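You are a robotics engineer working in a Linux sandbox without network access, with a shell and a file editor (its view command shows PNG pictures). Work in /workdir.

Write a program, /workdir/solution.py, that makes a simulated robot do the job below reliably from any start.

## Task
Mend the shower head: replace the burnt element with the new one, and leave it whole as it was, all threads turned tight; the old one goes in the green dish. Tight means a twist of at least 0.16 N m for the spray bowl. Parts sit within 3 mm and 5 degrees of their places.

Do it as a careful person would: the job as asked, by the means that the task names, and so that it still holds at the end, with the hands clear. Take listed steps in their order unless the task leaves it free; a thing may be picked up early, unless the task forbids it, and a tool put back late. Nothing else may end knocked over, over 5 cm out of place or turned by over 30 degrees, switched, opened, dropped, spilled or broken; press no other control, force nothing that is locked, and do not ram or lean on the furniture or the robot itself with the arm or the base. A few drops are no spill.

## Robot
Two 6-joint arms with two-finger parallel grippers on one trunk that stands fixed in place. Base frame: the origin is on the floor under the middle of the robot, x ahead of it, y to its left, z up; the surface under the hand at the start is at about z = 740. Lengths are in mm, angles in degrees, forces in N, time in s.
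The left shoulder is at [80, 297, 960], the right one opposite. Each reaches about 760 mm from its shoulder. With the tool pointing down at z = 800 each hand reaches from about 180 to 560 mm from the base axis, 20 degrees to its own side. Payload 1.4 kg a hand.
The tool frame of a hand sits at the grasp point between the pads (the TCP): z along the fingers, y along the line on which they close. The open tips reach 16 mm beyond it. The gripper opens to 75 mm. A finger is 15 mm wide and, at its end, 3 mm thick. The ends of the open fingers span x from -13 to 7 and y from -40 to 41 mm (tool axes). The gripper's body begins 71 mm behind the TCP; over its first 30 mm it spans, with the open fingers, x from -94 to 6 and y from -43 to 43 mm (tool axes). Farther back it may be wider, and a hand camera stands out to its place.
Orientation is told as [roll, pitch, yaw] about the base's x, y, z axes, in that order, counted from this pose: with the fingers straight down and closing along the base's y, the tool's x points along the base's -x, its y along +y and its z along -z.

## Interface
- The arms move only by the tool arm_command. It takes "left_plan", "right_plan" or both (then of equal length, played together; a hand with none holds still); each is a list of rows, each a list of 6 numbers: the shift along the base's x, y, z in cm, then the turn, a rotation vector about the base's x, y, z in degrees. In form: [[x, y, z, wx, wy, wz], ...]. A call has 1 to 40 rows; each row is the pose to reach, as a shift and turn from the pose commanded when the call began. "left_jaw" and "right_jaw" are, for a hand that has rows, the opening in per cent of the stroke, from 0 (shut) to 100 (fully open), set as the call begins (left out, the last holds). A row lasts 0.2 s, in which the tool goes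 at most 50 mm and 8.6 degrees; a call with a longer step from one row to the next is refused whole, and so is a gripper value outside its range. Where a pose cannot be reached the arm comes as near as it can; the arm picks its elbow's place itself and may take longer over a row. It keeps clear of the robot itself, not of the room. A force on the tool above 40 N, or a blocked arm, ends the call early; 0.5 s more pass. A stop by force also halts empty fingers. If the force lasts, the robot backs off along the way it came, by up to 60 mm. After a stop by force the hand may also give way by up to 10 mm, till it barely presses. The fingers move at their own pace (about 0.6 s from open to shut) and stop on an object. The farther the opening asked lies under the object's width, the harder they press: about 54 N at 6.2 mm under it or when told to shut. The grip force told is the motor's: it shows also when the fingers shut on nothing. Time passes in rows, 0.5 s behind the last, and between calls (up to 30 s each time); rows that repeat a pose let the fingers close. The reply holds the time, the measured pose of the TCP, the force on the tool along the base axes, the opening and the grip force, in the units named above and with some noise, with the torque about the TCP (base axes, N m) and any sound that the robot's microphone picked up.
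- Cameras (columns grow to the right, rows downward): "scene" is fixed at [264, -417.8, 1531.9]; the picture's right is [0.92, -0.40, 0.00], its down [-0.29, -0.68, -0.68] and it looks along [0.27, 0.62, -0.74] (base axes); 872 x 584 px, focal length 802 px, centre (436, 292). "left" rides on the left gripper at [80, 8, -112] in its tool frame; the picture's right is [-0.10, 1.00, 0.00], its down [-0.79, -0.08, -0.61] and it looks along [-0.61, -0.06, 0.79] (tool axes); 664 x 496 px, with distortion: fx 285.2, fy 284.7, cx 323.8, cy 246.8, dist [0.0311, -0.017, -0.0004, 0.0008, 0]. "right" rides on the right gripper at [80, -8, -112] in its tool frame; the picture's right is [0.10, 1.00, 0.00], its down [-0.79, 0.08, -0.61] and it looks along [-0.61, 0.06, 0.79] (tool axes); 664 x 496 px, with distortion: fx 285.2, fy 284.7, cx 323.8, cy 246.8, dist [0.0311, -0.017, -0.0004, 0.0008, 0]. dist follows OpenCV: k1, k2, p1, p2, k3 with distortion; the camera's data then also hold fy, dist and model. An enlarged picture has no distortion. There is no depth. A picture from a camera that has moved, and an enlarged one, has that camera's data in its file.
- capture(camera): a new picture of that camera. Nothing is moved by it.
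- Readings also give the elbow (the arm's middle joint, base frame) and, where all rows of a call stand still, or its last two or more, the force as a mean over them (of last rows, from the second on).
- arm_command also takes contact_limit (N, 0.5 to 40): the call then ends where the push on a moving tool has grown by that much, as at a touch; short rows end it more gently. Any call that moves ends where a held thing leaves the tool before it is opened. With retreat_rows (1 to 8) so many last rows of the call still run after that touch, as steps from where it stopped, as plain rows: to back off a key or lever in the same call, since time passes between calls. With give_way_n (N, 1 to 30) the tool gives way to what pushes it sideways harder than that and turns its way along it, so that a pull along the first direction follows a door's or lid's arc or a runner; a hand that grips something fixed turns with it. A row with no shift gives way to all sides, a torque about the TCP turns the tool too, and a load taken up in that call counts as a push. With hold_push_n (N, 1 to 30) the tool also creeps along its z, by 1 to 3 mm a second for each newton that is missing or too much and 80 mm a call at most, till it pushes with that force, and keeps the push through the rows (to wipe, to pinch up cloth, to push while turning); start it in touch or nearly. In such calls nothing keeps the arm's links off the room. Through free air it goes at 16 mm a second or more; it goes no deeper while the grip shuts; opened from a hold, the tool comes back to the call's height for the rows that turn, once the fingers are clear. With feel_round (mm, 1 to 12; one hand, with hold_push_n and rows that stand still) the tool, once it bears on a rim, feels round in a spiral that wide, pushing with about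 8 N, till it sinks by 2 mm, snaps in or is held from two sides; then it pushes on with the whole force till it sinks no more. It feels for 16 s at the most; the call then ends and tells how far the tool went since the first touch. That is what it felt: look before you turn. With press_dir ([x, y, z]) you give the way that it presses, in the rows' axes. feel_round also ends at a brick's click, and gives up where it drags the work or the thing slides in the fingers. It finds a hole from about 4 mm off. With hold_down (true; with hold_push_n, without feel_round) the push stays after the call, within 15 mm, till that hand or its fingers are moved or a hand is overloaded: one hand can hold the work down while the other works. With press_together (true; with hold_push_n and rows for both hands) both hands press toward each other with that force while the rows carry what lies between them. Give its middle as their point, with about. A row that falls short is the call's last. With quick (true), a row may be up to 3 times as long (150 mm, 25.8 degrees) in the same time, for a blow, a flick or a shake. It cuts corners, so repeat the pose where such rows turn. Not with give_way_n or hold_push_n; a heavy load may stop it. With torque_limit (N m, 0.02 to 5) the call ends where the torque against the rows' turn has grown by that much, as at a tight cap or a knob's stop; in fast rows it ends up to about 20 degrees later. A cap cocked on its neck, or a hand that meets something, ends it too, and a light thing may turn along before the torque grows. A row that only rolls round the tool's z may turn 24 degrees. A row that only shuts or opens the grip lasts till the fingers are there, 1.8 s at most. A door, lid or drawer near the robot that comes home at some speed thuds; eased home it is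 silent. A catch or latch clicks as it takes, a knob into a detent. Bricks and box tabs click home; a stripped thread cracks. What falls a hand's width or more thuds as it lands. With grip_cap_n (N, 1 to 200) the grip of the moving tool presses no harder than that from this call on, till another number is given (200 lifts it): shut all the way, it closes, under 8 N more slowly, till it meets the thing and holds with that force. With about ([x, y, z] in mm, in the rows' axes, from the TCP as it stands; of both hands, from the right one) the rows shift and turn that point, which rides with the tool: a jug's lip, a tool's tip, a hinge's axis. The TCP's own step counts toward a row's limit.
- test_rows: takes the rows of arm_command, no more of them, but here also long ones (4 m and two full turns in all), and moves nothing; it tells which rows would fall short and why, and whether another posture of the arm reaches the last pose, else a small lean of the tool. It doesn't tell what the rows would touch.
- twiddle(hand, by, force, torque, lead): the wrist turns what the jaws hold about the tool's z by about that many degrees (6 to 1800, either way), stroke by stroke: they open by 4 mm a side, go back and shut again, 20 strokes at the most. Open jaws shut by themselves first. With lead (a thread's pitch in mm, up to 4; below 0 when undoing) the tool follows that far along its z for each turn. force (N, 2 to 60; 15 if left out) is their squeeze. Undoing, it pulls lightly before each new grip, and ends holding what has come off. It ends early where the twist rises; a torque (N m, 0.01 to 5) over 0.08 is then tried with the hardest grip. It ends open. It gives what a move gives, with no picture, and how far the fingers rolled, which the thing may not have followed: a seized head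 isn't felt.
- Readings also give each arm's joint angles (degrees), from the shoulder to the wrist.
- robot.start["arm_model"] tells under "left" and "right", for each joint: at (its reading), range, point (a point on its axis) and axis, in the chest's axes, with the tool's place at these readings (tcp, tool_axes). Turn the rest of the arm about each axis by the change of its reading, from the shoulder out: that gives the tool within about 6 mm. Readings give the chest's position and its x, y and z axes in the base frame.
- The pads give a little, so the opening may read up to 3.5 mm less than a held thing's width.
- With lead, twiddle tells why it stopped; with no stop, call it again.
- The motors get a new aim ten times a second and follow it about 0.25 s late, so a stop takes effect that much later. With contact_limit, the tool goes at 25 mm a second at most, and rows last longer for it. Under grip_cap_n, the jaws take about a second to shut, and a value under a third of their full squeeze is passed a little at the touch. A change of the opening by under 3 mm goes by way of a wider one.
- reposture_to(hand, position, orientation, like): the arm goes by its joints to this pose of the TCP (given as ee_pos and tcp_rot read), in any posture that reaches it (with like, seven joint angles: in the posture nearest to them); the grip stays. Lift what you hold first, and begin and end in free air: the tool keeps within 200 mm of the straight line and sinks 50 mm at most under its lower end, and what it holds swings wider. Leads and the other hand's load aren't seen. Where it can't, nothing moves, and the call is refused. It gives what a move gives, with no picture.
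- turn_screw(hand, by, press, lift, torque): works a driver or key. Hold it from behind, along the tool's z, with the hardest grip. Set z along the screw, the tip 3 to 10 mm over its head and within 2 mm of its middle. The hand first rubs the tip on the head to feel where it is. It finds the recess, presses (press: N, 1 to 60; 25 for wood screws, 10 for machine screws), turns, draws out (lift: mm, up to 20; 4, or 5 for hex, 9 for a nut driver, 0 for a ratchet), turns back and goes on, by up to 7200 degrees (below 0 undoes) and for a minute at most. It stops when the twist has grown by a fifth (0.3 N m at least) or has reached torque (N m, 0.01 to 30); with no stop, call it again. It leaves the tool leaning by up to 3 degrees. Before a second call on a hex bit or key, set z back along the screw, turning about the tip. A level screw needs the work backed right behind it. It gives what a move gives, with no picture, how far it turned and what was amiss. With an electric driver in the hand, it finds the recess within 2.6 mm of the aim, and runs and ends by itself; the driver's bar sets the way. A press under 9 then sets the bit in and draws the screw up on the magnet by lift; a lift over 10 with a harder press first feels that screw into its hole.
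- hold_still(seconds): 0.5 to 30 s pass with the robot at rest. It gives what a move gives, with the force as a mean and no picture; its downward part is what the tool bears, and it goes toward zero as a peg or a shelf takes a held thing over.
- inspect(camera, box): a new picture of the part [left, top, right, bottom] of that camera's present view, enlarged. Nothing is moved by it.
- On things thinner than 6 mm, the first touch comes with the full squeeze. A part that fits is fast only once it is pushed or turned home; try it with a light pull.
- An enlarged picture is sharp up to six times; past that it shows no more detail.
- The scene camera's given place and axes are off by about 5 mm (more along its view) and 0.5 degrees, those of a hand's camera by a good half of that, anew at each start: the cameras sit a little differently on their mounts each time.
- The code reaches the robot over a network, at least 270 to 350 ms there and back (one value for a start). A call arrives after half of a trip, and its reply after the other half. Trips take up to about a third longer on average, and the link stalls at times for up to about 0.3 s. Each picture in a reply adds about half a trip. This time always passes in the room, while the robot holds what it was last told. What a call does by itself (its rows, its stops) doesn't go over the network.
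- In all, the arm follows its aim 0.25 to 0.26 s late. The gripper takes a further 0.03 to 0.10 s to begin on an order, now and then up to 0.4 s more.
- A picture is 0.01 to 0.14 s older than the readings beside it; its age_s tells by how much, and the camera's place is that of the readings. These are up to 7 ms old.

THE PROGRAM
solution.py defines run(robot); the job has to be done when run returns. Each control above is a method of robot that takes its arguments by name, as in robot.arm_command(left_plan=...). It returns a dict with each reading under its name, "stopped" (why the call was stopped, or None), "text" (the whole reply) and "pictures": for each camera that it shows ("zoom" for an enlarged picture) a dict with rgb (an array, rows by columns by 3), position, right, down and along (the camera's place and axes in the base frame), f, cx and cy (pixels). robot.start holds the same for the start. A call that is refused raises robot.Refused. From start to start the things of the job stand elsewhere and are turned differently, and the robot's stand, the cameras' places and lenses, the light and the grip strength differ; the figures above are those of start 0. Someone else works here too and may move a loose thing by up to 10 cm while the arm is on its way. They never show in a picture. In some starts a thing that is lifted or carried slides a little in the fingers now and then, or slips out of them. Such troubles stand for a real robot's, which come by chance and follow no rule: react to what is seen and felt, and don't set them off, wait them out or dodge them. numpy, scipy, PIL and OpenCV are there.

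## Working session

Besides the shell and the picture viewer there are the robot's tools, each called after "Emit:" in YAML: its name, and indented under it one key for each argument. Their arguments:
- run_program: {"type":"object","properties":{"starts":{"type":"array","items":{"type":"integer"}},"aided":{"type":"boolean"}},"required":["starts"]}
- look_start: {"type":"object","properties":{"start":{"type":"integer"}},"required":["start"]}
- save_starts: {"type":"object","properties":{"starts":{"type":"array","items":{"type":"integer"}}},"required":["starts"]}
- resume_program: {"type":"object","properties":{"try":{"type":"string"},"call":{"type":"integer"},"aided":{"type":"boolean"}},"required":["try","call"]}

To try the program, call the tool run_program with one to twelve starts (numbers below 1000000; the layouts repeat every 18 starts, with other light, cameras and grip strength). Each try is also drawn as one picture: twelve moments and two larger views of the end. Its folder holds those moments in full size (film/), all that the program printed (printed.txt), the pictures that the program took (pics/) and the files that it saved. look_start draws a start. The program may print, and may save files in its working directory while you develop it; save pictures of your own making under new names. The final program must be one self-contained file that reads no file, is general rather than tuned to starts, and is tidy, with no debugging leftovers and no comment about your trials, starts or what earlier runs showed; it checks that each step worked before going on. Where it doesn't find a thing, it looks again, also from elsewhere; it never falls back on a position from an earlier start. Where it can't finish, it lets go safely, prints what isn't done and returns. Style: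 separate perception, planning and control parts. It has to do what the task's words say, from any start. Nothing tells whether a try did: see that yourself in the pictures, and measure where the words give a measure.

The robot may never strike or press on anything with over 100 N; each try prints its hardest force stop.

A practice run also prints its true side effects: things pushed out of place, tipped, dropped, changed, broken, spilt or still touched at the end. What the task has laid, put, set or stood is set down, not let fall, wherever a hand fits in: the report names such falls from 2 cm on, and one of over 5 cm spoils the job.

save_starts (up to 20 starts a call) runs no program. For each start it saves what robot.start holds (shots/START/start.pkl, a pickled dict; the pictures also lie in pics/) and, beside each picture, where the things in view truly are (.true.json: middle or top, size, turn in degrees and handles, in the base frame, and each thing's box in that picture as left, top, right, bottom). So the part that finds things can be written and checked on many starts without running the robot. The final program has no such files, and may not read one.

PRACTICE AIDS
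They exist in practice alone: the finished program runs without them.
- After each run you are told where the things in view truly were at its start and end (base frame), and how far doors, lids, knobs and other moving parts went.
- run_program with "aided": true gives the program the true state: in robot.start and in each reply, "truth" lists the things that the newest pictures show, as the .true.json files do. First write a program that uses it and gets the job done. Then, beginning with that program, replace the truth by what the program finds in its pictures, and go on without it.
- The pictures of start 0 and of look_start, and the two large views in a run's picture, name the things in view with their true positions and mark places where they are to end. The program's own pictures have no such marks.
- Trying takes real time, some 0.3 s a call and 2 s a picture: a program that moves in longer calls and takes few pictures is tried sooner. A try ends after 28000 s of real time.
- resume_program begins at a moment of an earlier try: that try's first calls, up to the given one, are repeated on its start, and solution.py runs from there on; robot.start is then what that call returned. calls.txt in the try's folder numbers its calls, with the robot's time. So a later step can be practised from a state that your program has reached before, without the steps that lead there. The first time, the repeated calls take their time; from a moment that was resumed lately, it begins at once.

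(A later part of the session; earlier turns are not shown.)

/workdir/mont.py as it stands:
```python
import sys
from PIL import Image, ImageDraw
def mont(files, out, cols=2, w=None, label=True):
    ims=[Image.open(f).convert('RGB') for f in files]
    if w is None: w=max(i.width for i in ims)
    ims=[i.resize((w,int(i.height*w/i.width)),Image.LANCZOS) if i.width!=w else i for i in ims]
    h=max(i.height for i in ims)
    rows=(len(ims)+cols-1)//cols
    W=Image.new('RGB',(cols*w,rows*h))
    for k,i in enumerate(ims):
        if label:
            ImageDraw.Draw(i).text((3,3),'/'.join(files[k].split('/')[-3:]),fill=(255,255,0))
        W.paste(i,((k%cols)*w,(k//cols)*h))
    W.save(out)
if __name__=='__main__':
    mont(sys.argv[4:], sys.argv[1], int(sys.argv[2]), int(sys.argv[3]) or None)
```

```bash
cd /workdir; cat src/f_control.py; cat dev/trace.py dev/full.py dev/seg.sh dev/rev.py
```

```text
# ======================================================================================
# Control
# ======================================================================================

FULL_OPENING = 75.0
BRISK, STEADY, GENTLE = (30.0, 7.0), (16.0, 5.0), (6.0, 3.0)      # mm and degrees a row
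HOP = 12.0
HEADROOM = 28.0                        # under what is carried, which may slide down in the fingers


class Trouble(Exception):
    """A step that didn't work."""


class Lost(Trouble):
    """A part is no longer where it was expected, in the hand or on the board."""


class Rig:
    """The link to the robot, with its latest readings."""

    def __init__(self, robot):
        self.robot = robot
        self.readings = dict(robot.start)
        self.sounds = ""
        self.wide = {name: View(picture) for name, picture in robot.start["pictures"].items()}

    def call(self, control, **arguments):
        try:
            reply = getattr(self.robot, control)(**arguments)
        except self.robot.Refused as refusal:
            raise Trouble(f"{control} was refused: {refusal}") from refusal
        self.readings.update(reply)
        self.sounds += "".join(line for line in reply["text"].splitlines() if line.startswith("heard"))
        return reply

    def listen(self):
        """What was heard since the last listening."""
        sounds, self.sounds = self.sounds, ""
        return sounds

    def picture(self, name, point=None, radius=None):
        """A camera's whole picture, or an enlarged one of a ball (in the camera's frame)."""
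        if point is None:
            return self.call("capture", camera=name)["pictures"][name]
        wide, depth = self.wide[name], max(point[2], 40.0)
        half = wide.size / 2 * np.clip(2 * wide.f * radius / depth / wide.size[1], 1 / 6, 1)
        middle = np.clip(wide.centre + wide.f * point[:2] / depth, half, wide.size - half)
        box = [int(round(edge)) for edge in (*(middle - half), *(middle + half))]
        return self.call("inspect", camera=name, box=box)["pictures"]["zoom"]


class SceneCamera:
    """The fixed camera; `offset` makes it agree with the left hand."""

    def __init__(self, rig):
        self.rig = rig
        self.offset = np.zeros(3)

    def look(self, point=None, radius=None):
        local = None if point is None else self.rig.wide["scene"].camera.local(point - self.offset)
        picture = self.rig.picture("scene", local, radius)
        return View(picture, camera=camera_of(picture).shifted(self.offset))


class Hand:
    """One arm with its gripper and camera.

    The joints read a few degrees off, so poses are levelled by `tilt`, which is taken from
    upright parts that the camera sees, and the camera's place is set right on the fingers.
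    """

    def __init__(self, rig, side):
        self.rig, self.side = rig, side
        self.tilt = np.eye(3)
        self.eye = self.mount = self.pose.inverse() @ rig.wide[side].camera
        self.load = self.grip = None

    def reading(self, name):
        return self.rig.readings[f"{self.side}_{name}"]

    @property
    def pose(self):
        axes = Rotation.from_euler("xyz", self.reading("tcp_rot"), degrees=True).as_matrix()
        return Pose(self.reading("ee_pos"), self.tilt @ axes @ FINGERS_DOWN)

    @property
    def yaw(self):
        """The heading of the fingers, counted the way that the wrist can turn."""
        return tool_yaw(self.side, self.pose)

    @property
    def width(self):
        return float(self.reading("width"))

    @property
    def held(self):
        return self.pose @ self.grip

    @property
    def body(self):
        return Body(self.width, self.load and self.load.shape, self.grip)

    def look(self, point=None, radius=None, masked=True):
        local = None if point is None else (self.pose @ self.eye).local(point)
        picture = self.rig.picture(self.side, local, radius)
        tool = camera_of(picture) @ self.mount.inverse()
        self.rig.readings[f"{self.side}_ee_pos"] = tool.p
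        self.rig.readings[f"{self.side}_tcp_rot"] = Rotation.from_matrix(tool.R @ FINGERS_DOWN).as_euler("xyz", True)
        hulls = [self.pose.at(hull) for hull in hand_hulls(self.width)] if masked else []
        return View(picture, hulls, self.pose @ self.eye)

    def calibrate(self):
        """Finds where the camera really sits, from the outline of the open fingers."""
        view = self.look(self.pose.at(Z * -12), 50, masked=False)
        fit = locate(view, finger_outline(FULL_OPENING), self.pose, 8, sway=(4, 0.05, 0.05))
        if fit.share > 0.6:
            self.eye = fit.pose.inverse() @ view.camera
        return fit.share > 0.6

    def level(self, upright, *others):
        """Takes a part that stands upright as the plumb line; returns the poses set right."""
        correction = swing(upright.axis, Z)
        self.tilt = correction @ self.tilt
        return [pose.turned(correction, self.pose.p) for pose in (upright, *others)]

    def play(self, poses, origin=None, **options):
        """Plays poses as rows, counted from `origin` (the present pose). Returns why it stopped."""
        origin = origin or self.pose
        for first in range(0, len(poses), 40):
            rows = [[*map(float, (pose.p - origin.p) / 10), *map(float, turn_vector(pose.R @ origin.R.T))]
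                    for pose in poses[first:first + 40]]
            reply = self.rig.call("arm_command", **{f"{self.side}_plan": rows}, **options)
            if reply["stopped"]:
                return reply["stopped"]
            origin = poses[first:first + 40][-1]
        return None

    def follow(self, *legs, pace=STEADY, origin=None, opening=None, **options):
        """Goes along legs, each a list of poses, at an even pace and comes to rest."""
        if opening is not None:
            options[f"{self.side}_jaw"] = float(np.clip(100 * opening / FULL_OPENING, 0, 100))
        rows = [origin or self.pose]
        for leg in legs:
            rows += paced(rows[-1], leg, *pace)
        stop = self.play(rows[1:] + rows[-1:], origin, **options)
        if self.load and self.width < self.load.width - 8:
            part, self.load = self.load, None
            part.lose(self.held)
            raise Lost(f"the {part.name} slipped out of the fingers")
        return stop

    def hop(self, goal, *before, pace=GENTLE, **options):
        """Goes to a pose nearby, always with the same descent: the joints' friction then acts alike."""
        up = HOP * unit(Z - 0.25 * unit(flat(goal.p - ARM_BASES[self.side])))
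        start = before[-1][-1] if before else self.pose
        rise = [start.shifted(Z * max(goal.p[2] + up[2] - start.p[2], 0))]
        descent = [[goal.shifted(up * share)] for share in (1, 0.55, 0.25, 0.1, 0)]
        return self.follow(*before, rise, *descent, pace=pace, **options)

    def shift(self, offset, pace=GENTLE, **options):
        return self.follow([self.pose.shifted(offset)], pace=pace, **options)

    def back_off(self):
        """Lifts the empty fingers off whatever they touch, then draws them back."""
        lifted = self.pose.shifted(Z * 45)
        self.follow([lifted], [lifted.shifted(-70 * lifted.axis)])

    def travel(self, goal, obstacles, opening=None):
        """Goes to a pose over whatever stands in the way."""
        body = self.body if opening is None else Body(max(opening, self.width))
        way = route(self.side, self.pose, goal, body, obstacles, HEADROOM)
        stop = self.follow(way, pace=STEADY if self.load else BRISK, opening=opening)
        if np.linalg.norm(self.pose.p - goal.p) > 30:
            raise Trouble(f"the {self.side} hand didn't get to its goal ({stop or 'out of reach'})")

    def turn_along(self, way, rise, **options):
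        """Turns the hand round a knob along a rehearsed way, rising meanwhile."""
        poses = []
        for f in np.linspace(0, len(way) - 1, 40):
            k = min(int(f), len(way) - 2)
            a, b = way[k], way[k + 1]
            axes = turn((f - k) * turn_vector(b.R @ a.R.T)) @ a.R
            pad = a.at(PAD) + (f - k) * (b.at(PAD) - a.at(PAD)) + Z * rise * f / (len(way) - 1)
            poses.append(Pose(pad - axes @ PAD, axes))
        return self.follow(poses[1:], origin=poses[0], **options)

    def holding(self, place):
        """The tool pose that has the load at a pose."""
        return place @ self.grip.inverse()

    def standing_on(self, spot, yaw):
        """The load's pose when it stands on a spot, with the hand at a yaw."""
        return Pose(spot, turn(Z * (yaw - self.yaw)) @ swing(self.held.axis, Z) @ self.held.R)

    def lying_on(self, spot, yaw):
        """The load's pose when it lies on a spot; an upright one is tipped away from the hand."""
        top = flat(self.held.axis) if self.held.lying else turn(Z * self.yaw) @ X
        axes = turn(Z * (yaw - self.yaw)) @ swing(self.held.axis, top) @ self.held.R
        return Pose(spot + Z * self.load.shape.radius - axes @ Z * self.load.shape.height / 2, axes)

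    def open(self, opening):
        self.load = None
        self.follow([self.pose], opening=opening)

    def close(self, force):
        self.follow([self.pose], opening=0, grip_cap_n=float(force))

    def press(self, force, seconds=1.0, **options):
        """Creeps straight down till the tool pushes with a force."""
        return self.play([self.pose] * int(seconds * 5), hold_push_n=float(force), press_dir=[0, 0, -1], **options)


# ---------------- development only ----------------
import pickle as _pk, base64 as _b64, time as _tm
from PIL import Image as _Im
np.set_printoptions(precision=1,suppress=True,linewidth=200)
class Tracer:
    def __init__(s,robot):
        s._r=robot; s.start=robot.start; s.Refused=robot.Refused; s.n=0; s.truth={}; s.job=None; s.t=0
    def __getattr__(s,name):
        def f(**kw):
            r=getattr(s._r,name)(**kw); s.n+=1; _T[0]=s
            t=r.get('truth')
            if t is not None: s.truth={o['name']:o for o in (t['things'] if isinstance(t,dict) else t)}
            if 'time' in r and name not in('capture','inspect'):
                s.t=r['time']
                h=kw.get('hand') or ('left' if 'left_plan' in kw or 'right_plan' not in kw else 'right')
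                plan=kw.get(h+'_plan'); o={k:v for k,v in kw.items() if not k.endswith('_plan')}
                ex=[l for l in r['text'].split('\n') if not l.startswith(("left joints","right joints",'left_','right_','time','chest'))]
                print(f"[{s.n}] t={r['time']} {name[:4]} {h} {len(plan) if plan else ''} {np.array(plan[-1])*[10,10,10,1,1,1] if plan else ''} {o or ''} -> p={r[h+'_ee_pos']} r={r[h+'_tcp_rot']} F={r[h+'_wrist_force']} Tz={r[h+'_torque'][2]} w={r[h+'_width']} g={r[h+'_grasp_force']} {ex or ''}")
            else: print(f"[{s.n}] {name} {kw}")
            return r
        return f
_T=[None]; _cnt=[0]
def tr(*names):
    T=_T[0].truth
    if T: print('      TRUE',[(n,T[n]['centre'],T[n]['yaw'],T[n]['tilt']) for n in T if 'centre' in T[n] and any(k in n for k in names)])
def _name(shape):
    return next((k for k,v in globals().items() if v is shape and k.isupper()),'shape')
def _draw(view,shape,pose,others,tag):
    im=view.rgb.copy()
    p,px,n,sg=visible_edges(view,shape,pose,others)
    if len(p):
        o,c=nearest_edges(view,px,n,sg,2.5)
        for u,oo,cc in zip(px,o,c): cv2.circle(im,tuple(np.round(u*16).astype(int).tolist()),12,(0,255,0) if abs(oo)<1.2 and cc>.05 else (255,0,255),-1,cv2.LINE_AA,4)
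    _cnt[0]+=1
    _Im.fromarray(im).save(f'fit{_T[0].n:03d}_{_cnt[0]:03d}_{tag}.jpg',quality=85)
_locate=locate
def locate(view,shape,guess,reach,others=(),**kw):
    f=_locate(view,shape,guess,reach,others,**kw)
    print(f"      fit {_name(shape)} p={f.pose.p} d={f.pose.p-guess.p} tilt={f.pose.axis*57.3} yaw={f.pose.yaw:.1f} share={f.share:.2f} n={f.count:.0f}")
    if DRAW: _draw(view,shape,f.pose,others,_name(shape))
    return f
_noz=fit_nozzles
def fit_nozzles(view,pose):
    f=_noz(view,pose)
    print(f"      dots p={f.pose.p} tilt={f.pose.axis[:2]*57.3} yaw={f.pose.yaw:.1f} share={f.share:.2f} n={f.count:.0f}")
    return f
_pins=fit_pins
def fit_pins(view,pose):
    f=_pins(view,pose)
    print(f"      pins yaw={f.pose.yaw:.1f} share={f.share:.2f} n={f.count:.0f}")
    return f
_holes=fit_holes
def fit_holes(view,pose):
    f=_holes(view,pose)
    print(f"      holes yaw={f.yaw:.1f} from {pose.yaw:.1f}")
    return f
_log=open('log.txt','w',buffering=1) if 'R0' not in globals() and 'OFFLINE' not in globals() else None
_print=print
def print(*a):
    t=' '.join(map(str,a))
    if _log: _log.write(t+'\n')
    if not _log or t.startswith(('Trouble','Not done','The shower','GAVE')): _print(f"{_T[0].n if _T[0] else ''} {t}")
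DRAW=True
_SH={k:v for k,v in globals().items() if isinstance(v,Shape)}
def _enc(o,job):
    if isinstance(o,Pose): return ('P',o.p.tolist(),o.R.tolist())
    if isinstance(o,np.ndarray): return ('A',o.tolist())
    if isinstance(o,Part): return ('part',(job.parts+[job.housing]).index(o))
    if isinstance(o,(list,tuple)): return ('L',[_enc(x,job) for x in o])
    if isinstance(o,(bool,str,type(None))): return ('V',o)
    if isinstance(o,(int,float,np.number)): return ('V',float(o))
    return None
def _dec(e,job):
    return {'P':lambda:Pose(e[1],e[2]),'A':lambda:np.array(e[1]),'part':lambda:(job.parts+[job.housing])[e[1]],'L':lambda:[_dec(x,job) for x in e[1]],'V':lambda:e[1]}[e[0]]()
def checkpoint(job,tag):
    job.rig.call('hold_still',seconds=0.5)
    st={'job':{k:_enc(v,job) for k,v in vars(job).items() if k not in('parts','bowl','chamber','burnt','new','housing','hands') and _enc(v,job)},
        'places':[_enc(p.place,job) for p in job.parts+[job.housing]],
        'hands':{h.side:{k:_enc(v,job) for k,v in vars(h).items() if _enc(v,job)} for h in (job.left,job.right)},
        'wide':{k:(v.f,v.centre.tolist(),v.size.tolist(),_enc(v.camera,job)) for k,v in job.rig.wide.items()},'n':job.rig.robot.n,'tag':tag}
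    open(f'state_{tag}.txt','w').write(repr(st)); print(f'=== checkpoint {tag} at call {job.rig.robot.n}')
def restore(robot,st):
    job=Job.__new__(Job); R=Tracer(robot); R.n=st['n']; _T[0]=R
    def rig_init(s,robot):
        s.robot=robot; s.readings=dict(robot.start); s.wide={}; s.sounds=''
        for k,(f,c,sz,cam) in st['wide'].items():
            v=View.__new__(View); v.f,v.centre,v.size,v.camera=f,np.array(c),np.array(sz),_dec(cam,None); s.wide[k]=v
    Rig.__init__=rig_init; job.__init__(R)
    for k,e in st['job'].items(): setattr(job,k,_dec(e,job))
    for p,e in zip(job.parts+[job.housing],st['places']): p.place=_dec(e,job)
    for h in (job.left,job.right):
        for k,e in st['hands'][h.side].items(): setattr(h,k,_dec(e,job))
    return job
_att=Job.attempt
def _attempt(self,step):
    print(f'##### {step.__name__} t={self.rig.robot.t} undone={self.undone:.0f}')
    r=_att(self,step)
    if r and step.__name__ not in('withdraw','free_hands') and CHECK: checkpoint(self,step.__name__)
    return r
Job.attempt=_attempt
def _wrap(cls,name,show=None):
    f=getattr(cls,name)
    def g(self,*a,**k):
        r=f(self,*a,**k)
        if show: print('   ',name,show(self,r,*a,**k))
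        return r
    g.__name__=name; setattr(cls,name,g)
_wrap(Job,'see_in_housing',lambda s,r,h,p,*a,**k:(p.name,r.p,r.axis[:2]*57.3,round(r.yaw,1),tr(p.name,'housing')))
_wrap(Job,'bowl_height',lambda s,r,*a:(round(r,1),round(s.undone),tr('bowl','housing')))
_wrap(Job,'best_grasp',lambda s,r,h,p,*a,**k:(h.side,p.name,r))
_wrap(Job,'hunt',lambda s,r,p:(p.name,p.middle,p.place.axis*57.3,tr(p.name)))
_wrap(Job,'see_dish',lambda s,r,c:(r,s.dish and s.dish.p,tr('green dish')))
_wrap(Job,'take',lambda s,r,h,p:(p.name,round(s.undone),tr(p.name)))
_wrap(Job,'put_down',lambda s,r,h,p:(p.p,tr('')))
_fr=fit_resting
def fit_resting(view,shape,colour,spot):
    f=_fr(view,shape,colour,spot)
    print(f"      resting {_name(shape)} at {spot} p={f.pose.p} tilt={f.pose.axis*57.3} share={f.share:.2f} n={f.count:.0f}")
    if DRAW: _draw(view,shape,f.pose,(),'resting')
    return f
_fd=find_dish
def find_dish(*a):
    f=_fd(*a); print('      dish',f.pose and f.pose.p,round(float(f.share),2)); return f
_df=dish_filled
def dish_filled(view,dish):
    span = np.arange(-46, 47, 2.0)
    tone = view.sample(view.tone, view.project(dish.at([[x, y, 16] for x in span for y in span])))
    r=_df(view,dish); print('      filled',r,round(float(np.mean((tone[:, 0] > tone[:, 1] - 0.03) & (tone[:, 1] < 4.9))),3)); tr('burnt','green'); return r
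_wrap(Job,'into_dish',lambda s,r,h,g:(h.side,round(r[0],1),round((r[1]@g).tilt),(r[1]@g).p-s.dish.p))
CHECK=True
def run(robot):
    if 'STATE' in globals():
        j=restore(robot,STATE); names=['prepare','remove_bowl','remove_chamber','discard_burnt','insert_new','refit_chamber','refit_bowl']
        for n in names[names.index(STATE['tag'])+1:]:
            if not j.attempt(getattr(j,n)): print('GAVE UP'); break
        j.attempt(j.withdraw)
    else: Job(Tracer(robot)).work()
#!/bin/bash
# seg.sh run from to [width]
awk -v a=$2 -v b=$3 '/^\[[0-9]+\]/{n=substr($1,2)+0} n>=a&&n<=b' /workdir/runs/$1/log.txt | sed "s/np.float64//g; s/'camera': //; s/'box': //; s/array//g" | grep -v "^\[[0-9]*\] inspect.*NOTHING" | cut -c1-${4:-230}
import sys,re,os,glob,collections,numpy as np
for d in sys.argv[1:]:
  for d in sorted(glob.glob(f'/workdir/runs/{d}*')):
    f=d+'/log.txt' if os.path.exists(d+'/log.txt') else d+'/printed.txt'
    L=open(f).read().split('\n'); n=0; out=[]; sh=collections.defaultdict(list)
    for l in L:
        m=re.match(r'\[(\d+)\]',l)
        if m: n=int(m[1])
        if l.startswith('#####'): out.append(l.split()[1]+f'@{n}')
        if l.startswith(('Trouble','Not done','Traceback')): out.append(f'\n    !{n} '+l[:110])
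        for h in re.findall(r"heard: ([^']*)",l): out.append(f'<{h}@{n}>')
        if 'out of reach, appr' in l: out.append(f'<reach@{n}>')
        if 'stopped in' in l and 'torque grew' not in l: out.append(f'<stop@{n}>')
        m=re.search(r'F=\[([^\]]*)\]',l)
        if m and 'hold_push' not in l:
            F=np.array(eval(m[1]))
            if np.linalg.norm(F)>10: out.append(f'<F{np.linalg.norm(F):.0f}@{n}>')
        m=re.match(r'\s+(fit \w+|dots|pins|holes|resting \w+).*share=([\d.]+)',l)
        if m: sh[m[1].replace('fit ','')].append((float(m[2]),n))
    print(os.path.basename(d),' '.join(out))
    print('    min:',' '.join(f'{k}={min(v)[0]}@{min(v)[1]}' for k,v in sh.items()))
```

```bash
cd /workdir; ls runs | tail -20; R=$(ls runs | grep '^036'); echo $R; dev/seg.sh $R 318 362 260
```

```text
032_start27
032_start30
032_start32
032_start34
032_start41
033_start34
034_start37
034_start39
034_start40
034_start42
034_start43
034_start44
034_start46
034_start47
034_start49
034_start51
034_start53
034_start59
035_start39
036_start39
036_start39
[318] inspect {'left', [181, 36, 454, 240]}
      fit HOUSING p=[524.7  95.2 751.7] d=[-0.5  0.5  1.7] tilt=[ 0.4 -0.2 57.3] yaw=4.1 share=0.86 n=381
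      TRUE [('heating chamber', [526.0, 89.0, 810.0], -85.0, 0), ('shower housing', [558.0, 90.0, 774.0], -90.0, 0)]
    see_in_housing ('chamber', ([ 0.4, -0.6, 29.8]), ([-0.3,  0.3]), -3.4, None)
[319] t=676.1 hold left   {'seconds': 0.5} -> p=[526.6, 94.1, 849.6] r=[-6.6, -28.6, -20.7] F=[0.7, -0.6, -1.9] Tz=-0.02 w=74.3 g=0.1 
=== checkpoint refit_chamber at call 319
##### refit_bowl t=676.1 undone=900
[320] t=681.1 arm_ right 21 [251.2 406.2  38.2   0.7 -37.  117. ] {'right_jaw': 0.0} -> p=[414.0, -98.2, 996.5] r=[-0.1, -35.4, 59.8] F=[-1.6, -0.5, -0.8] Tz=-0.06 w=0.2 g=37.8 
[321] inspect {'right', [160, 33, 484, 275]}
      fit shape p=[531.9  98.4 765.2] d=[ 6.6  3.7 13.5] tilt=[-1.9 -1.  57.3] yaw=4.1 share=0.68 n=231
[322] inspect {'right', [240, 105, 397, 223]}
      fit shape p=[523.9  93.8 758.2] d=[-0.1 -0.4  0.3] tilt=[ 0.   0.  57.3] yaw=4.1 share=0.70 n=481
    best_grasp ('left', 'spray bowl', (Grasp(yaw=(2.5525627575463115), lean=np.int64(38), hold=None), (11.32455532033676)))
[323] t=687.0 arm_ left 11 [102.2 231.3  23.6  -1.6  -7.5  26.4] {'left_jaw': 100.0} -> p=[625.5, 328.5, 875.2] r=[-7.2, -35.2, 6.4] F=[-5.9, -0.2, -0.1] Tz=0.02 w=74.3 g=0.0 
[324] inspect {'left', [36, 0, 590, 414]}
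      fit BOWL p=[641.2 321.1 750.9] d=[ 7.5 -4.5 -1.8] tilt=[-2.6  1.5 57.2] yaw=178.9 share=0.71 n=193
      dots p=[641.2 321.  750.9] tilt=[-2.6  1.5] yaw=179.2 share=0.98 n=103
[325] t=691.3 arm_ left 9 [  5.5  -4.  -27.7  -0.4  -1.    0.5] {'left_jaw': 76.0} -> p=[631.4, 324.0, 849.1] r=[-7.7, -36.4, 6.7] F=[-2.8, 0.5, 0.5] Tz=-0.03 w=57.2 g=0.1 
[326] inspect {'left', [123, 0, 512, 290]}
      fit BOWL p=[635.2 324.3 749.5] d=[-0.4 -0.1 -0.7] tilt=[ 0.1  0.1 57.3] yaw=179.2 share=0.73 n=290
      dots p=[635.1 324.3 749.6] tilt=[0. 0.] yaw=179.1 share=0.99 n=103
[327] t=695.2 arm_ left 9 [ -0.7   0.1 -24.   -0.1   0.3   0.5]  -> p=[630.1, 322.7, 824.3] r=[-7.9, -36.0, 7.2] F=[-4.9, 0.4, 0.9] Tz=-0.01 w=57.2 g=0.0 
[328] inspect {'left', [122, 26, 523, 325]}
      fit BOWL p=[635.3 324.6 749.6] d=[ 0.1  0.3 -0. ] tilt=[ 0.1 -0.1 57.3] yaw=179.1 share=0.74 n=283
      dots p=[635.2 324.6 749.7] tilt=[ 0.  -0.1] yaw=179.2 share=0.91 n=86
[329] t=698.9 arm_ left 9 [ 0.4  1.5  1.1  0.2 -0.   0.2]  -> p=[630.5, 323.5, 826.1] r=[-7.9, -36.1, 7.3] F=[-4.6, -0.2, 0.4] Tz=-0.03 w=57.2 g=0.0 
[330] inspect {'left', [121, 22, 522, 322]}
      fit BOWL p=[635.5 325.5 749.8] d=[0.3 1.  0.1] tilt=[ 0.1 -0.  57.3] yaw=179.2 share=0.75 n=288
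      dots p=[635.4 325.5 750. ] tilt=[ 0. -0.] yaw=179.3 share=0.92 n=90
[331] t=701.9 arm_ left 2 [0. 0. 0. 0. 0. 0.] {'grip_cap_n': 40.0, 'left_jaw': 0.0} -> p=[630.6, 324.6, 825.2] r=[-7.9, -36.1, 7.5] F=[-1.6, 0.8, 3.0] Tz=-0.08 w=32.7 g=39.6 
      TRUE [('spray bowl', [634.0, 322.0, 788.0], 116.0, 0)]
    take ('spray bowl', 900, None)
[332] t=707.1 arm_ left 22 [-110.  -228.7  115.7   -0.    -0.   -23.8]  -> p=[519.2, 97.1, 936.3] r=[-7.9, -35.0, -16.4] F=[4.4, -1.4, -0.3] Tz=-0.05 w=32.7 g=39.0 
[333] inspect {'left', [120, 24, 522, 324]}
      fit BOWL p=[519.5  97.  860.2] d=[-0.  -0.5 -0.7] tilt=[ 3.4 -1.6 57.2] yaw=155.7 share=0.76 n=270
      dots p=[519.5  97.  860.4] tilt=[ 3.3 -1.5] yaw=155.6 share=0.96 n=90
[334] inspect {'right', [190, 91, 447, 283]}
      fit BOWL p=[520.6  95.4 868.5] d=[-3.4  1.4  1.4] tilt=[ 0.8 -0.5 57.3] yaw=0.0 share=0.82 n=123
      dots p=[520.1  94.6 869. ] tilt=[ 0.9 -0.5] yaw=-28.0 share=1.00 n=42
      fit HOUSING_SIDE p=[523.5  93.9 758.4] d=[-0.4 -0.1 -0.1] tilt=[-0.  -0.  57.3] yaw=4.1 share=0.56 n=224
      TRUE [('spray bowl', [524.0, 90.0, 898.0], 92.0, 1), ('shower housing', [558.0, 90.0, 774.0], -90.0, 0)]
    see_in_housing ('spray bowl', ([ -3.3,   0.9, 110.6]), ([ 0.8, -0.5]), -32.1, None)
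[335] t=712.6 arm_ left 7 [  3.4  -0.7 -12.6   0.    0.    0. ]  -> p=[522.8, 95.5, 928.4] r=[-8.0, -35.6, -16.3] F=[-0.6, 0.6, 0.8] Tz=-0.02 w=32.7 g=39.1 
[336] inspect {'left', [120, 24, 520, 323]}
      fit BOWL p=[523.7  95.1 852.7] d=[-0.   0.  -0.1] tilt=[ 2.9 -1.4 57.2] yaw=155.6 share=0.77 n=277
      dots p=[523.7  95.  852.9] tilt=[ 2.7 -1.3] yaw=155.6 share=0.98 n=92
[337] inspect {'right', [208, 102, 430, 268]}
      fit BOWL p=[525.   93.4 861.8] d=[ 1.1 -0.6  0.3] tilt=[ 0.2 -0.2 57.3] yaw=0.0 share=0.81 n=158
      dots p=[524.5  92.8 862.3] tilt=[ 0.3 -0.3] yaw=-28.0 share=0.94 n=49
      fit HOUSING_SIDE p=[523.5  93.8 758.4] d=[-0.5 -0.2  0. ] tilt=[ 0.  -0.  57.3] yaw=4.1 share=0.59 n=257
      TRUE [('spray bowl', [528.0, 88.0, 892.0], 92.0, 0), ('shower housing', [558.0, 90.0, 774.0], -90.0, 0)]
    see_in_housing ('spray bowl', ([  0.9,  -1.1, 103.9]), ([ 0.3, -0.3]), -32.1, None)
[338] t=717.4 arm_ left 7 [-1.   1.1 -5.9  0.   0.   0. ]  -> p=[522.1, 97.1, 923.0] r=[-8.0, -35.7, -16.1] F=[-0.7, -0.4, 0.2] Tz=-0.04 w=32.7 g=38.9 
[339] inspect {'left', [120, 24, 520, 323]}
      fit BOWL p=[523.3  97.1 847.4] d=[-0.   0.  -0.1] tilt=[ 2.8 -1.3 57.2] yaw=155.8 share=0.77 n=275
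      dots p=[523.4  97.1 847.5] tilt=[ 2.7 -1.2] yaw=155.8 share=0.98 n=92
[340] inspect {'right', [210, 102, 427, 265]}
      fit BOWL p=[523.7  94.  856.5] d=[-0.3  0.  -0.4] tilt=[ 0.2 -0.2 57.3] yaw=0.0 share=0.82 n=180
      dots p=[523.2  93.3 857.1] tilt=[ 0.2 -0.2] yaw=-28.1 share=0.94 n=50
      fit HOUSING_SIDE p=[523.4  93.9 758.5] d=[-0.5 -0.1  0. ] tilt=[ 0.   0.  57.3] yaw=4.1 share=0.59 n=250
      TRUE [('spray bowl', [526.0, 89.0, 886.0], 92.0, 0), ('shower housing', [558.0, 90.0, 774.0], -90.0, 0)]
    see_in_housing ('spray bowl', ([-0.3, -0.6, 98.6]), ([ 0.2, -0.2]), -32.2, None)
[341] t=723.8 arm_ left 11 [ -3.3   2.2 -40.8  -1.2  -2.7  -0.4]  -> p=[518.3, 100.0, 881.1] r=[-8.5, -38.5, -15.8] F=[-0.7, -0.1, -0.2] Tz=0.0 w=32.7 g=39.9 
[342] inspect {'left', [120, 24, 520, 323]}
      fit BOWL p=[522.8  98.1 805.7] d=[-0.   0.  -0.1] tilt=[ 0.3 -0.1 57.3] yaw=155.5 share=0.74 n=264
      dots p=[522.9  98.  805.8] tilt=[ 0.1 -0. ] yaw=155.5 share=0.98 n=92
[343] inspect {'right', [232, 105, 407, 236]}
      fit BOWL p=[523.1  95.4 815.3] d=[-0.8  1.4 -0. ] tilt=[-2.4  1.  57.2] yaw=0.0 share=0.80 n=298
      dots p=[522.9  94.9 815.8] tilt=[-2.4  1. ] yaw=-27.9 share=0.98 n=95
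      fit HOUSING_SIDE p=[523.3  93.8 758.5] d=[-0.6 -0.2  0. ] tilt=[ 0.  -0.  57.3] yaw=4.1 share=0.50 n=166
      TRUE [('spray bowl', [524.0, 91.0, 845.0], 92.0, 3), ('shower housing', [558.0, 90.0, 774.0], -90.0, 0)]
    see_in_housing ('spray bowl', ([-0.4,  1.1, 57.3]), ([-2.4,  1.1]), -32.0, None)
[344] t=729.3 arm_ left 7 [ 0.3 -1.  -6.4 -0.  -0.1  0. ]  -> p=[519.0, 98.4, 874.0] r=[-8.5, -38.5, -15.9] F=[-0.1, -1.0, 0.6] Tz=0.03 w=32.7 g=38.6 
[345] inspect {'left', [120, 24, 520, 323]}
      fit BOWL p=[523.6  96.5 798.4] d=[-0.1  0.  -0.1] tilt=[ 0.3 -0.1 57.3] yaw=155.3 share=0.71 n=256
      dots p=[523.7  96.5 798.5] tilt=[ 0.1 -0.1] yaw=155.3 share=0.97 n=91
[346] inspect {'right', [235, 106, 403, 231]}
      fit BOWL p=[524.5  95.  808.2] d=[ 0.6  1.  -0.3] tilt=[-2.3  1.  57.2] yaw=0.0 share=0.75 n=295
      dots p=[524.2  94.4 808.7] tilt=[-2.4  0.9] yaw=-27.9 share=0.96 n=96
      fit HOUSING_SIDE p=[523.4  93.8 758.5] d=[-0.6 -0.2  0.1] tilt=[ 0.  -0.  57.3] yaw=4.1 share=0.52 n=134
      TRUE [('spray bowl', [525.0, 91.0, 838.0], 92.0, 3), ('shower housing', [558.0, 90.0, 774.0], -90.0, 0)]
    see_in_housing ('spray bowl', ([ 0.9,  0.5, 50.2]), ([-2.4,  1.1]), -32.0, None)
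[347] t=735.2 arm_ left 9 [-1.  -0.5  0.8 -0.1 -0.1  0. ]  -> p=[517.9, 98.2, 875.7] r=[-8.5, -38.7, -15.9] F=[0.1, -0.7, 1.1] Tz=0.03 w=32.7 g=39.1 
[348] inspect {'left', [120, 24, 520, 323]}
      fit BOWL p=[522.6  96.  799.6] d=[-0.1  0.  -0.1] tilt=[ 0.1 -0.  57.3] yaw=155.2 share=0.72 n=257
      dots p=[522.7  96.  799.7] tilt=[-0.1  0. ] yaw=155.2 share=0.97 n=91
[349] inspect {'right', [235, 105, 404, 232]}
      fit BOWL p=[523.9  95.3 809.3] d=[-0.1  1.3 -0.5] tilt=[-2.6  1.1 57.2] yaw=0.0 share=0.75 n=294
      dots p=[523.6  94.7 809.8] tilt=[-2.6  1. ] yaw=-27.9 share=0.96 n=97
      fit HOUSING_SIDE p=[523.3  93.9 758.5] d=[-0.6 -0.1  0.1] tilt=[ 0.   0.  57.3] yaw=4.1 share=0.49 n=132
      TRUE [('spray bowl', [525.0, 91.0, 839.0], 92.0, 3), ('shower housing', [558.0, 90.0, 774.0], -90.0, 0)]
    see_in_housing ('spray bowl', ([ 0.4,  0.8, 51.3]), ([-2.6,  1.2]), -32.0, None)
[350] t=740.9 arm_ left 8 [-0.2 -0.9 -0.3  0.   0.1  0. ]  -> p=[518.2, 97.2, 875.0] r=[-8.5, -38.7, -16.0] F=[-0.2, 0.3, 0.9] Tz=0.01 w=32.7 g=39.3 
[351] inspect {'left', [120, 24, 520, 323]}
      fit BOWL p=[522.6  95.4 799.2] d=[-0.1  0.1 -0.1] tilt=[ 0.1 -0.  57.3] yaw=155.2 share=0.71 n=256
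      dots p=[522.7  95.3 799.4] tilt=[-0.  0.] yaw=155.2 share=0.97 n=91
[352] inspect {'right', [235, 105, 404, 232]}
      fit BOWL p=[524.2  94.9 809.1] d=[ 0.3  0.9 -0.3] tilt=[-2.5  1.1 57.2] yaw=0.0 share=0.77 n=299
      dots p=[523.9  94.3 809.6] tilt=[-2.6  1.1] yaw=-28.0 share=0.99 n=99
      fit HOUSING_SIDE p=[523.4  93.9 758.5] d=[-0.6 -0.1  0.1] tilt=[ 0.  -0.  57.3] yaw=4.1 share=0.50 n=132
      TRUE [('spray bowl', [525.0, 91.0, 839.0], 92.0, 3), ('shower housing', [558.0, 90.0, 774.0], -90.0, 0)]
    see_in_housing ('spray bowl', ([ 0.6,  0.4, 51.1]), ([-2.6,  1.3]), -32.1, None)
[353] t=746.5 arm_ left 10 [0. 0. 0. 0. 0. 0.] {'hold_push_n': 3.0, 'press_dir': [0, 0, -1]} -> p=[520.7, 96.2, 866.6] r=[-8.7, -39.6, -15.9] F=[-2.6, 1.2, 4.0] Tz=-0.01 w=32.7 g=35.1 
[354] inspect {'left', [120, 24, 520, 323]}
      fit BOWL p=[522.3  95.2 791.1] d=[-4.2  1.6  0. ] tilt=[ 2.9 -1.  57.2] yaw=155.1 share=0.71 n=261
      dots p=[522.4  95.1 791.2] tilt=[ 2.7 -0.9] yaw=154.5 share=0.79 n=75
[355] inspect {'right', [239, 106, 400, 226]}
      fit BOWL p=[524.   94.5 801.4] d=[0.  0.5 0.1] tilt=[ 0.1  0.1 57.3] yaw=-0.0 share=0.73 n=307
      dots p=[523.7  93.9 802. ] tilt=[-0. -0.] yaw=-28.5 share=0.75 n=77
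      fit HOUSING_SIDE p=[523.6  93.9 758.5] d=[-0.3 -0.1  0.1] tilt=[ 0.   0.  57.3] yaw=4.1 share=0.58 n=129
      TRUE [('spray bowl', [526.0, 90.0, 831.0], 91.0, 0), ('shower housing', [558.0, 90.0, 774.0], -89.0, 0)]
    see_in_housing ('spray bowl', ([ 0.1,  0. , 43.5]), ([-0.1, -0. ]), -32.6, None)
[356] t=753.5 arm_ left 17 [  1.9   0.9   0.   -0.   -0.  -75. ]  -> p=[524.1, 95.8, 875.8] r=[-8.9, -40.4, -89.1] F=[-3.9, 4.3, 11.4] Tz=0.06 w=32.7 g=34.8 
[357] t=754.9 arm_ left 2 [0. 0. 0. 0. 0. 0.] {'left_jaw': 76.0} -> p=[522.2, 95.6, 870.2] r=[-9.2, -40.5, -90.2] F=[2.9, 1.3, 8.5] Tz=0.05 w=56.6 g=0.0 
[358] t=762.3 arm_ left 33 [ -1.9  -7.8  27.6  18.1  -7.6 130.7]  -> p=[520.6, 87.5, 894.5] r=[11.0, -36.8, 28.3] F=[-3.0, 3.1, -0.3] Tz=-0.04 w=57.0 g=0.1 
[359] inspect {'left', [101, 0, 510, 305]}
      fit BOWL p=[519.8  98.7 789.3] d=[  2.8  -2.  -11.3] tilt=[ 5.9 -4.7 56.8] yaw=81.3 share=0.19 n=70
      dots p=[523.3 102.  789.4] tilt=[ 4.2 -5.1] yaw=89.4 share=0.10 n=10
Trouble: the spray bowl isn't where it was
[360] t=768.5 arm_ right 21 [-250.6 -403.   -36.6    0.3   37.  -116.6] {'right_jaw': 100.0} -> p=[167.0, -499.8, 960.8] r=[0.5, -5.8, -58.9] F=[0.5, -2.2, 1.1] Tz=0.02 w=74.9 g=0.1 
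[361] t=774.2 arm_ left 24 [-355.6  412.6   65.8  -29.8   15.6   26.8] {'left_jaw': 100.0} -> p=[166.8, 503.6, 958.1] r=[0.6, -5.8, 61.1] F=[1.3, 2.7, 0.9] Tz=0.06 w=74.9 g=0.0 
[362] capture {'scene'}
```

```bash
cd /workdir; dev/seg.sh 036_start39 362 390 220; ls runs/036_start39 | grep -E "fit3(6[2-9]|7[0-9])"; ls runs/036_start39/pics | sed -n '1,400p' | tail -150 | head -30
```

```text
[362] capture {'scene'}
[363] inspect {'scene', [298, 193, 513, 337]}
      resting BOWL at [579.9 147.2 752. ] p=[579.9 147.2 752. ] tilt=[ 0.   0.  57.3] share=0.00 n=0
[364] t=791.5 arm_ left 13 [ 282.6 -165.6    5.1    1.9   -4.   -55.6]  -> p=[449.1, 336.3, 964.1] r=[-0.3, -10.4, 4.4] F=[-3.0, 0.1, -1.0] Tz=-0.02 w=74.9 g=0.1 
[365] capture {'left'}
[366] inspect {'left', [0, 149, 200, 298]}
      resting BOWL at [597.1  28.3 752. ] p=[602.1  40.9 748.6] tilt=[-1.4 -2.4 57.2] share=0.14 n=56
[367] inspect {'left', [4, 186, 183, 319]}
      resting BOWL at [655.3  -0.2 752. ] p=[682.2 -22.9 794.2] tilt=[-46.2  33.8  -2.7] share=0.14 n=58
[368] t=805.2 arm_ left 13 [-283.3  164.    -4.1   -2.7    4.8   55.6] {'left_jaw': 100.0} -> p=[165.8, 500.1, 959.4] r=[0.2, -4.8, 61.0] F=[1.3, 1.9, 0.4] Tz=-0.01 w=74.9 g=0.0 
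[369] t=809.6 arm_ left 18 [ 268.2 -355.2    1.2    3.5  -10.6  -83.3]  -> p=[432.1, 144.9, 960.9] r=[-0.3, -14.5, -23.5] F=[-3.4, 2.0, -1.2] Tz=-0.05 w=74.9 g=0.0 
[370] capture {'left'}
[371] inspect {'left', [219, 122, 427, 277]}
      resting BOWL at [554.2  80.7 752. ] p=[552.1  87.6 753.8] tilt=[ 0.9 -2.  57.3] share=0.20 n=83
[372] t=824.6 arm_ left 18 [-267.5  355.5   -1.3   -3.    10.    83.3] {'left_jaw': 100.0} -> p=[167.2, 501.7, 958.9] r=[0.4, -5.5, 60.9] F=[1.2, 2.0, 1.4] Tz=0.06 w=74.9 g=0.1 
[373] t=829.5 arm_ right 20 [269.1 391.   -0.2  -3.3  -9.7  85.8]  -> p=[435.3, -106.8, 962.3] r=[0.3, -15.3, 27.0] F=[-4.0, -2.0, -2.3] Tz=0.05 w=74.9 g=0.0 
[374] capture {'right'}
[375] t=844.1 arm_ right 20 [-269.9 -392.9   -2.3    2.9   11.   -86.8] {'right_jaw': 100.0} -> p=[164.3, -502.5, 958.6] r=[-0.7, -4.6, -60.4] F=[1.1, -2.8, 0.7] Tz=0.01 w=74.9 g=0.1 
[376] t=849.9 arm_ right 25 [262.8 524.9  -2.2  -2.2 -17.5 101.1]  -> p=[427.9, 25.5, 957.7] r=[0.7, -20.4, 41.0] F=[-4.5, -3.3, -1.2] Tz=0.01 w=74.9 g=0.0 
[377] capture {'right'}
[378] inspect {'right', [216, 135, 407, 278]}
      resting BOWL at [570.3 142.1 752. ] p=[570.3 142.1 752. ] tilt=[ 0.   0.  57.3] share=0.00 n=0
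[379] t=867.3 arm_ right 25 [-262.4 -525.9    2.2    2.2   17.3 -100.5] {'right_jaw': 100.0} -> p=[165.8, -502.6, 958.1] r=[-0.6, -4.6, -59.7] F=[1.4, -2.0, 0.7] Tz=-0.01 w=74.9 g=0.0 
[380] capture {'scene'}
[381] inspect {'scene', [298, 193, 513, 337]}
      resting BOWL at [579.9 147.2 752. ] p=[579.9 147.2 752. ] tilt=[ 0.   0.  57.3] share=0.00 n=0
Trouble: the spray bowl isn't to be seen
[382] capture {'scene'}
[383] inspect {'scene', [298, 193, 513, 337]}
      resting BOWL at [579.9 147.2 752. ] p=[579.9 147.2 752. ] tilt=[ 0.   0.  57.3] share=0.00 n=0
[384] t=897.7 arm_ left 13 [ 282.5 -163.1    4.3    2.4   -4.2  -55.2]  -> p=[449.5, 337.6, 963.8] r=[-0.2, -10.4, 4.7] F=[-4.3, 0.1, -1.7] Tz=-0.04 w=74.9 g=0.0 
[385] capture {'left'}
[386] inspect {'left', [0, 147, 201, 297]}
      resting BOWL at [596.6  28.7 752. ] p=[603.1  34.9 745.1] tilt=[ 0.2 -0.4 57.3] share=0.12 n=48
[387] inspect {'left', [1, 187, 179, 320]}
      resting BOWL at [659.9  -2.9 752. ] p=[689.4 -12.9 785.6] tilt=[-52.   23.9   2.6] share=0.12 n=50
[388] t=910.9 arm_ left 13 [-284.3  162.8   -3.8   -2.8    4.7   55.2] {'left_jaw': 100.0} -> p=[164.8, 502.0, 960.3] r=[0.3, -4.8, 61.0] F=[1.8, 0.4, 1.2] Tz=0.02 w=74.9 g=0.0 
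[389] t=915.4 arm_ left 18 [ 269.2 -357.1    0.3    3.4  -10.6  -83.3]  -> p=[431.0, 143.1, 960.8] r=[-0.1, -14.5, -23.7] F=[-4.1, 1.8, -1.0] Tz=-0.05 w=74.9 g=0.1 
[390] capture {'left'}
fit363_122_resting.jpg
fit366_123_resting.jpg
fit367_124_resting.jpg
fit371_125_resting.jpg
fit378_126_resting.jpg
417_zoom.json
417_zoom.png
421_right.json
421_right.png
424_right.json
424_right.png
425_zoom.json
425_zoom.png
428_scene.json
428_scene.png
429_zoom.json
429_zoom.png
430_scene.json
430_scene.png
431_zoom.json
431_zoom.png
433_left.json
433_left.png
434_zoom.json
434_zoom.png
435_zoom.json
435_zoom.png
438_left.json
438_left.png
439_zoom.json
439_zoom.png
443_right.json
443_right.png
446_right.json
446_right.png
```

```bash
cd /workdir; python mont.py pics/m.png 2 600 runs/036_start39/fit363_122_resting.jpg runs/036_start39/fit371_125_resting.jpg runs/036_start39/fit378_126_resting.jpg runs/036_start39/fit366_123_resting.jpg; cat dev/pv.py; cat dev/insdata.py | head -40
```

```text
import json, pickle, glob, time, sys, os
from PIL import Image
for _f in ('a_geometry','b_models','b_parts','c_view','d_find'): exec(open(f'/workdir/src/{_f}.py').read())
np.set_printoptions(precision=2,suppress=True,linewidth=170)
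def loadpic(f):
    c=json.load(open(f.replace('.png','.json')))
    for k in ('position','right','down','along','dist'):
        if k in c: c[k]=np.array(c[k],float)
    c['rgb']=np.array(Image.open(f).convert('RGB'))
    return c
def overlay(view,items,others=(),im=None):
    im=view.rgb.copy() if im is None else im
    for shape,pose in items:
        p,px,n,sg=visible_edges(view,shape,pose,others)
        if not len(p): continue
        o,c=nearest_edges(view,px,n,sg,2.5)
        for u,oo,cc in zip(px,o,c):
            cv2.circle(im,tuple(np.round(u*16).astype(int).tolist()),14,(0,255,0) if abs(oo)<1.2 and cc>.05 else (255,0,255),-1,cv2.LINE_AA,4)
    return im
def sheet(ims,out='/workdir/pics/m.png',cols=3,w=600):
    ims=[cv2.resize(i,(w,int(i.shape[0]*w/i.shape[1])),interpolation=cv2.INTER_AREA) for i in ims]
    h=max(i.shape[0] for i in ims); rows=(len(ims)+cols-1)//cols
    W=np.zeros((rows*h,cols*w,3),np.uint8)
    for k,i in enumerate(ims): W[(k//cols)*h:(k//cols)*h+i.shape[0],(k%cols)*w:(k%cols+1)*w]=i
    Image.fromarray(W).save(out)
def tool_of(r,h='left'):
    return Pose(r[h+'_ee_pos'],Rotation.from_euler('xyz',r[h+'_tcp_rot'],degrees=True).as_matrix()@FINGERS_DOWN)
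def shot(k): return pickle.load(open(f'/workdir/shots/{k}/start.pkl','rb'))
def logof(run):
    return {e[0]:e for e in pickle.load(open(f'/workdir/runs/{run}/log.pkl','rb'))}
exec(open('/workdir/dev/pv.py').read())
import re
def calls(run):
    f=f'/workdir/runs/{run}/log.txt'
    L=open(f if os.path.exists(f) else f'/workdir/runs/{run}/printed.txt').read().split('\n')
    pics=[p for p in sorted(glob.glob(f'/workdir/runs/{run}/pics/*.png'),key=lambda p:int(os.path.basename(p).split('_')[0])) if '/000_' not in p]
    ns=[int(re.match(r'\[(\d+)\]',l)[1]) for l in L if re.match(r'\[\d+\] (inspect|capture)',l)]
    assert len(ns)==len(pics),(len(ns),len(pics))
    return L,dict(zip(ns,pics))
def vec(s,key='p'): return np.array([float(x) for x in re.search(key+r'=\[([^\]]*)\]',s)[1].split()])
def cases(prefixes):
  for run in sorted(os.listdir('/workdir/runs')):
    if not run.startswith(prefixes): continue
    try: L,P=calls(run)
    except Exception as e: continue
    for i,l in enumerate(L):
        if l.strip().startswith('holes'):
            n=int(re.match(r'\[(\d+)\]',L[i-1])[1])
            back=L[max(i-12,0):i][::-1]
            try:
                tr=[x for x in back if 'TRUE' in x][0]; h=[x for x in back if 'fit HOUSING' in x][0]; e=[x for x in back if 'fit ELEMENT' in x][0]; pl=[x for x in back if 'pins' in x][0]
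            except IndexError: continue
            ty=lambda nm: float(re.search(r"'%s', \[[^\]]*\], (\S+),"%nm,tr)[1])
            yield dict(run=run,n=n,holes=P[n],pins=P[n-1],hpic=P[n-2],epic=P[n-3],hp=vec(h),ep=vec(e),y0=float(re.search(r'from (\S+)',l)[1]),yh=float(re.search(r'yaw=(\S+)',l)[1]),yp=float(re.search(r'yaw=(\S+)',pl)[1]),true=wrap(ty('new element')-ty('shower housing'),180),th=ty('shower housing')+90)
if __name__=='__main__':
    C=list(cases(('031','032','033','034')))
    for c in C: print(c['run'],c['n'],'pins',c['yp'],'holes',c['yh'],'from',c['y0'],'rel',round(wrap(c['yp']-c['yh'],180),1),'true',c['true'],'err',round(wrap(c['true']-c['yp']+c['yh'],180),1),'err0',round(wrap(c['true']-c['yp']+c['y0'],180),1),'true housing',c['th'])
    sheet([loadpic(c['holes'])['rgb'] for c in C[-12:]],cols=4,w=480)
```

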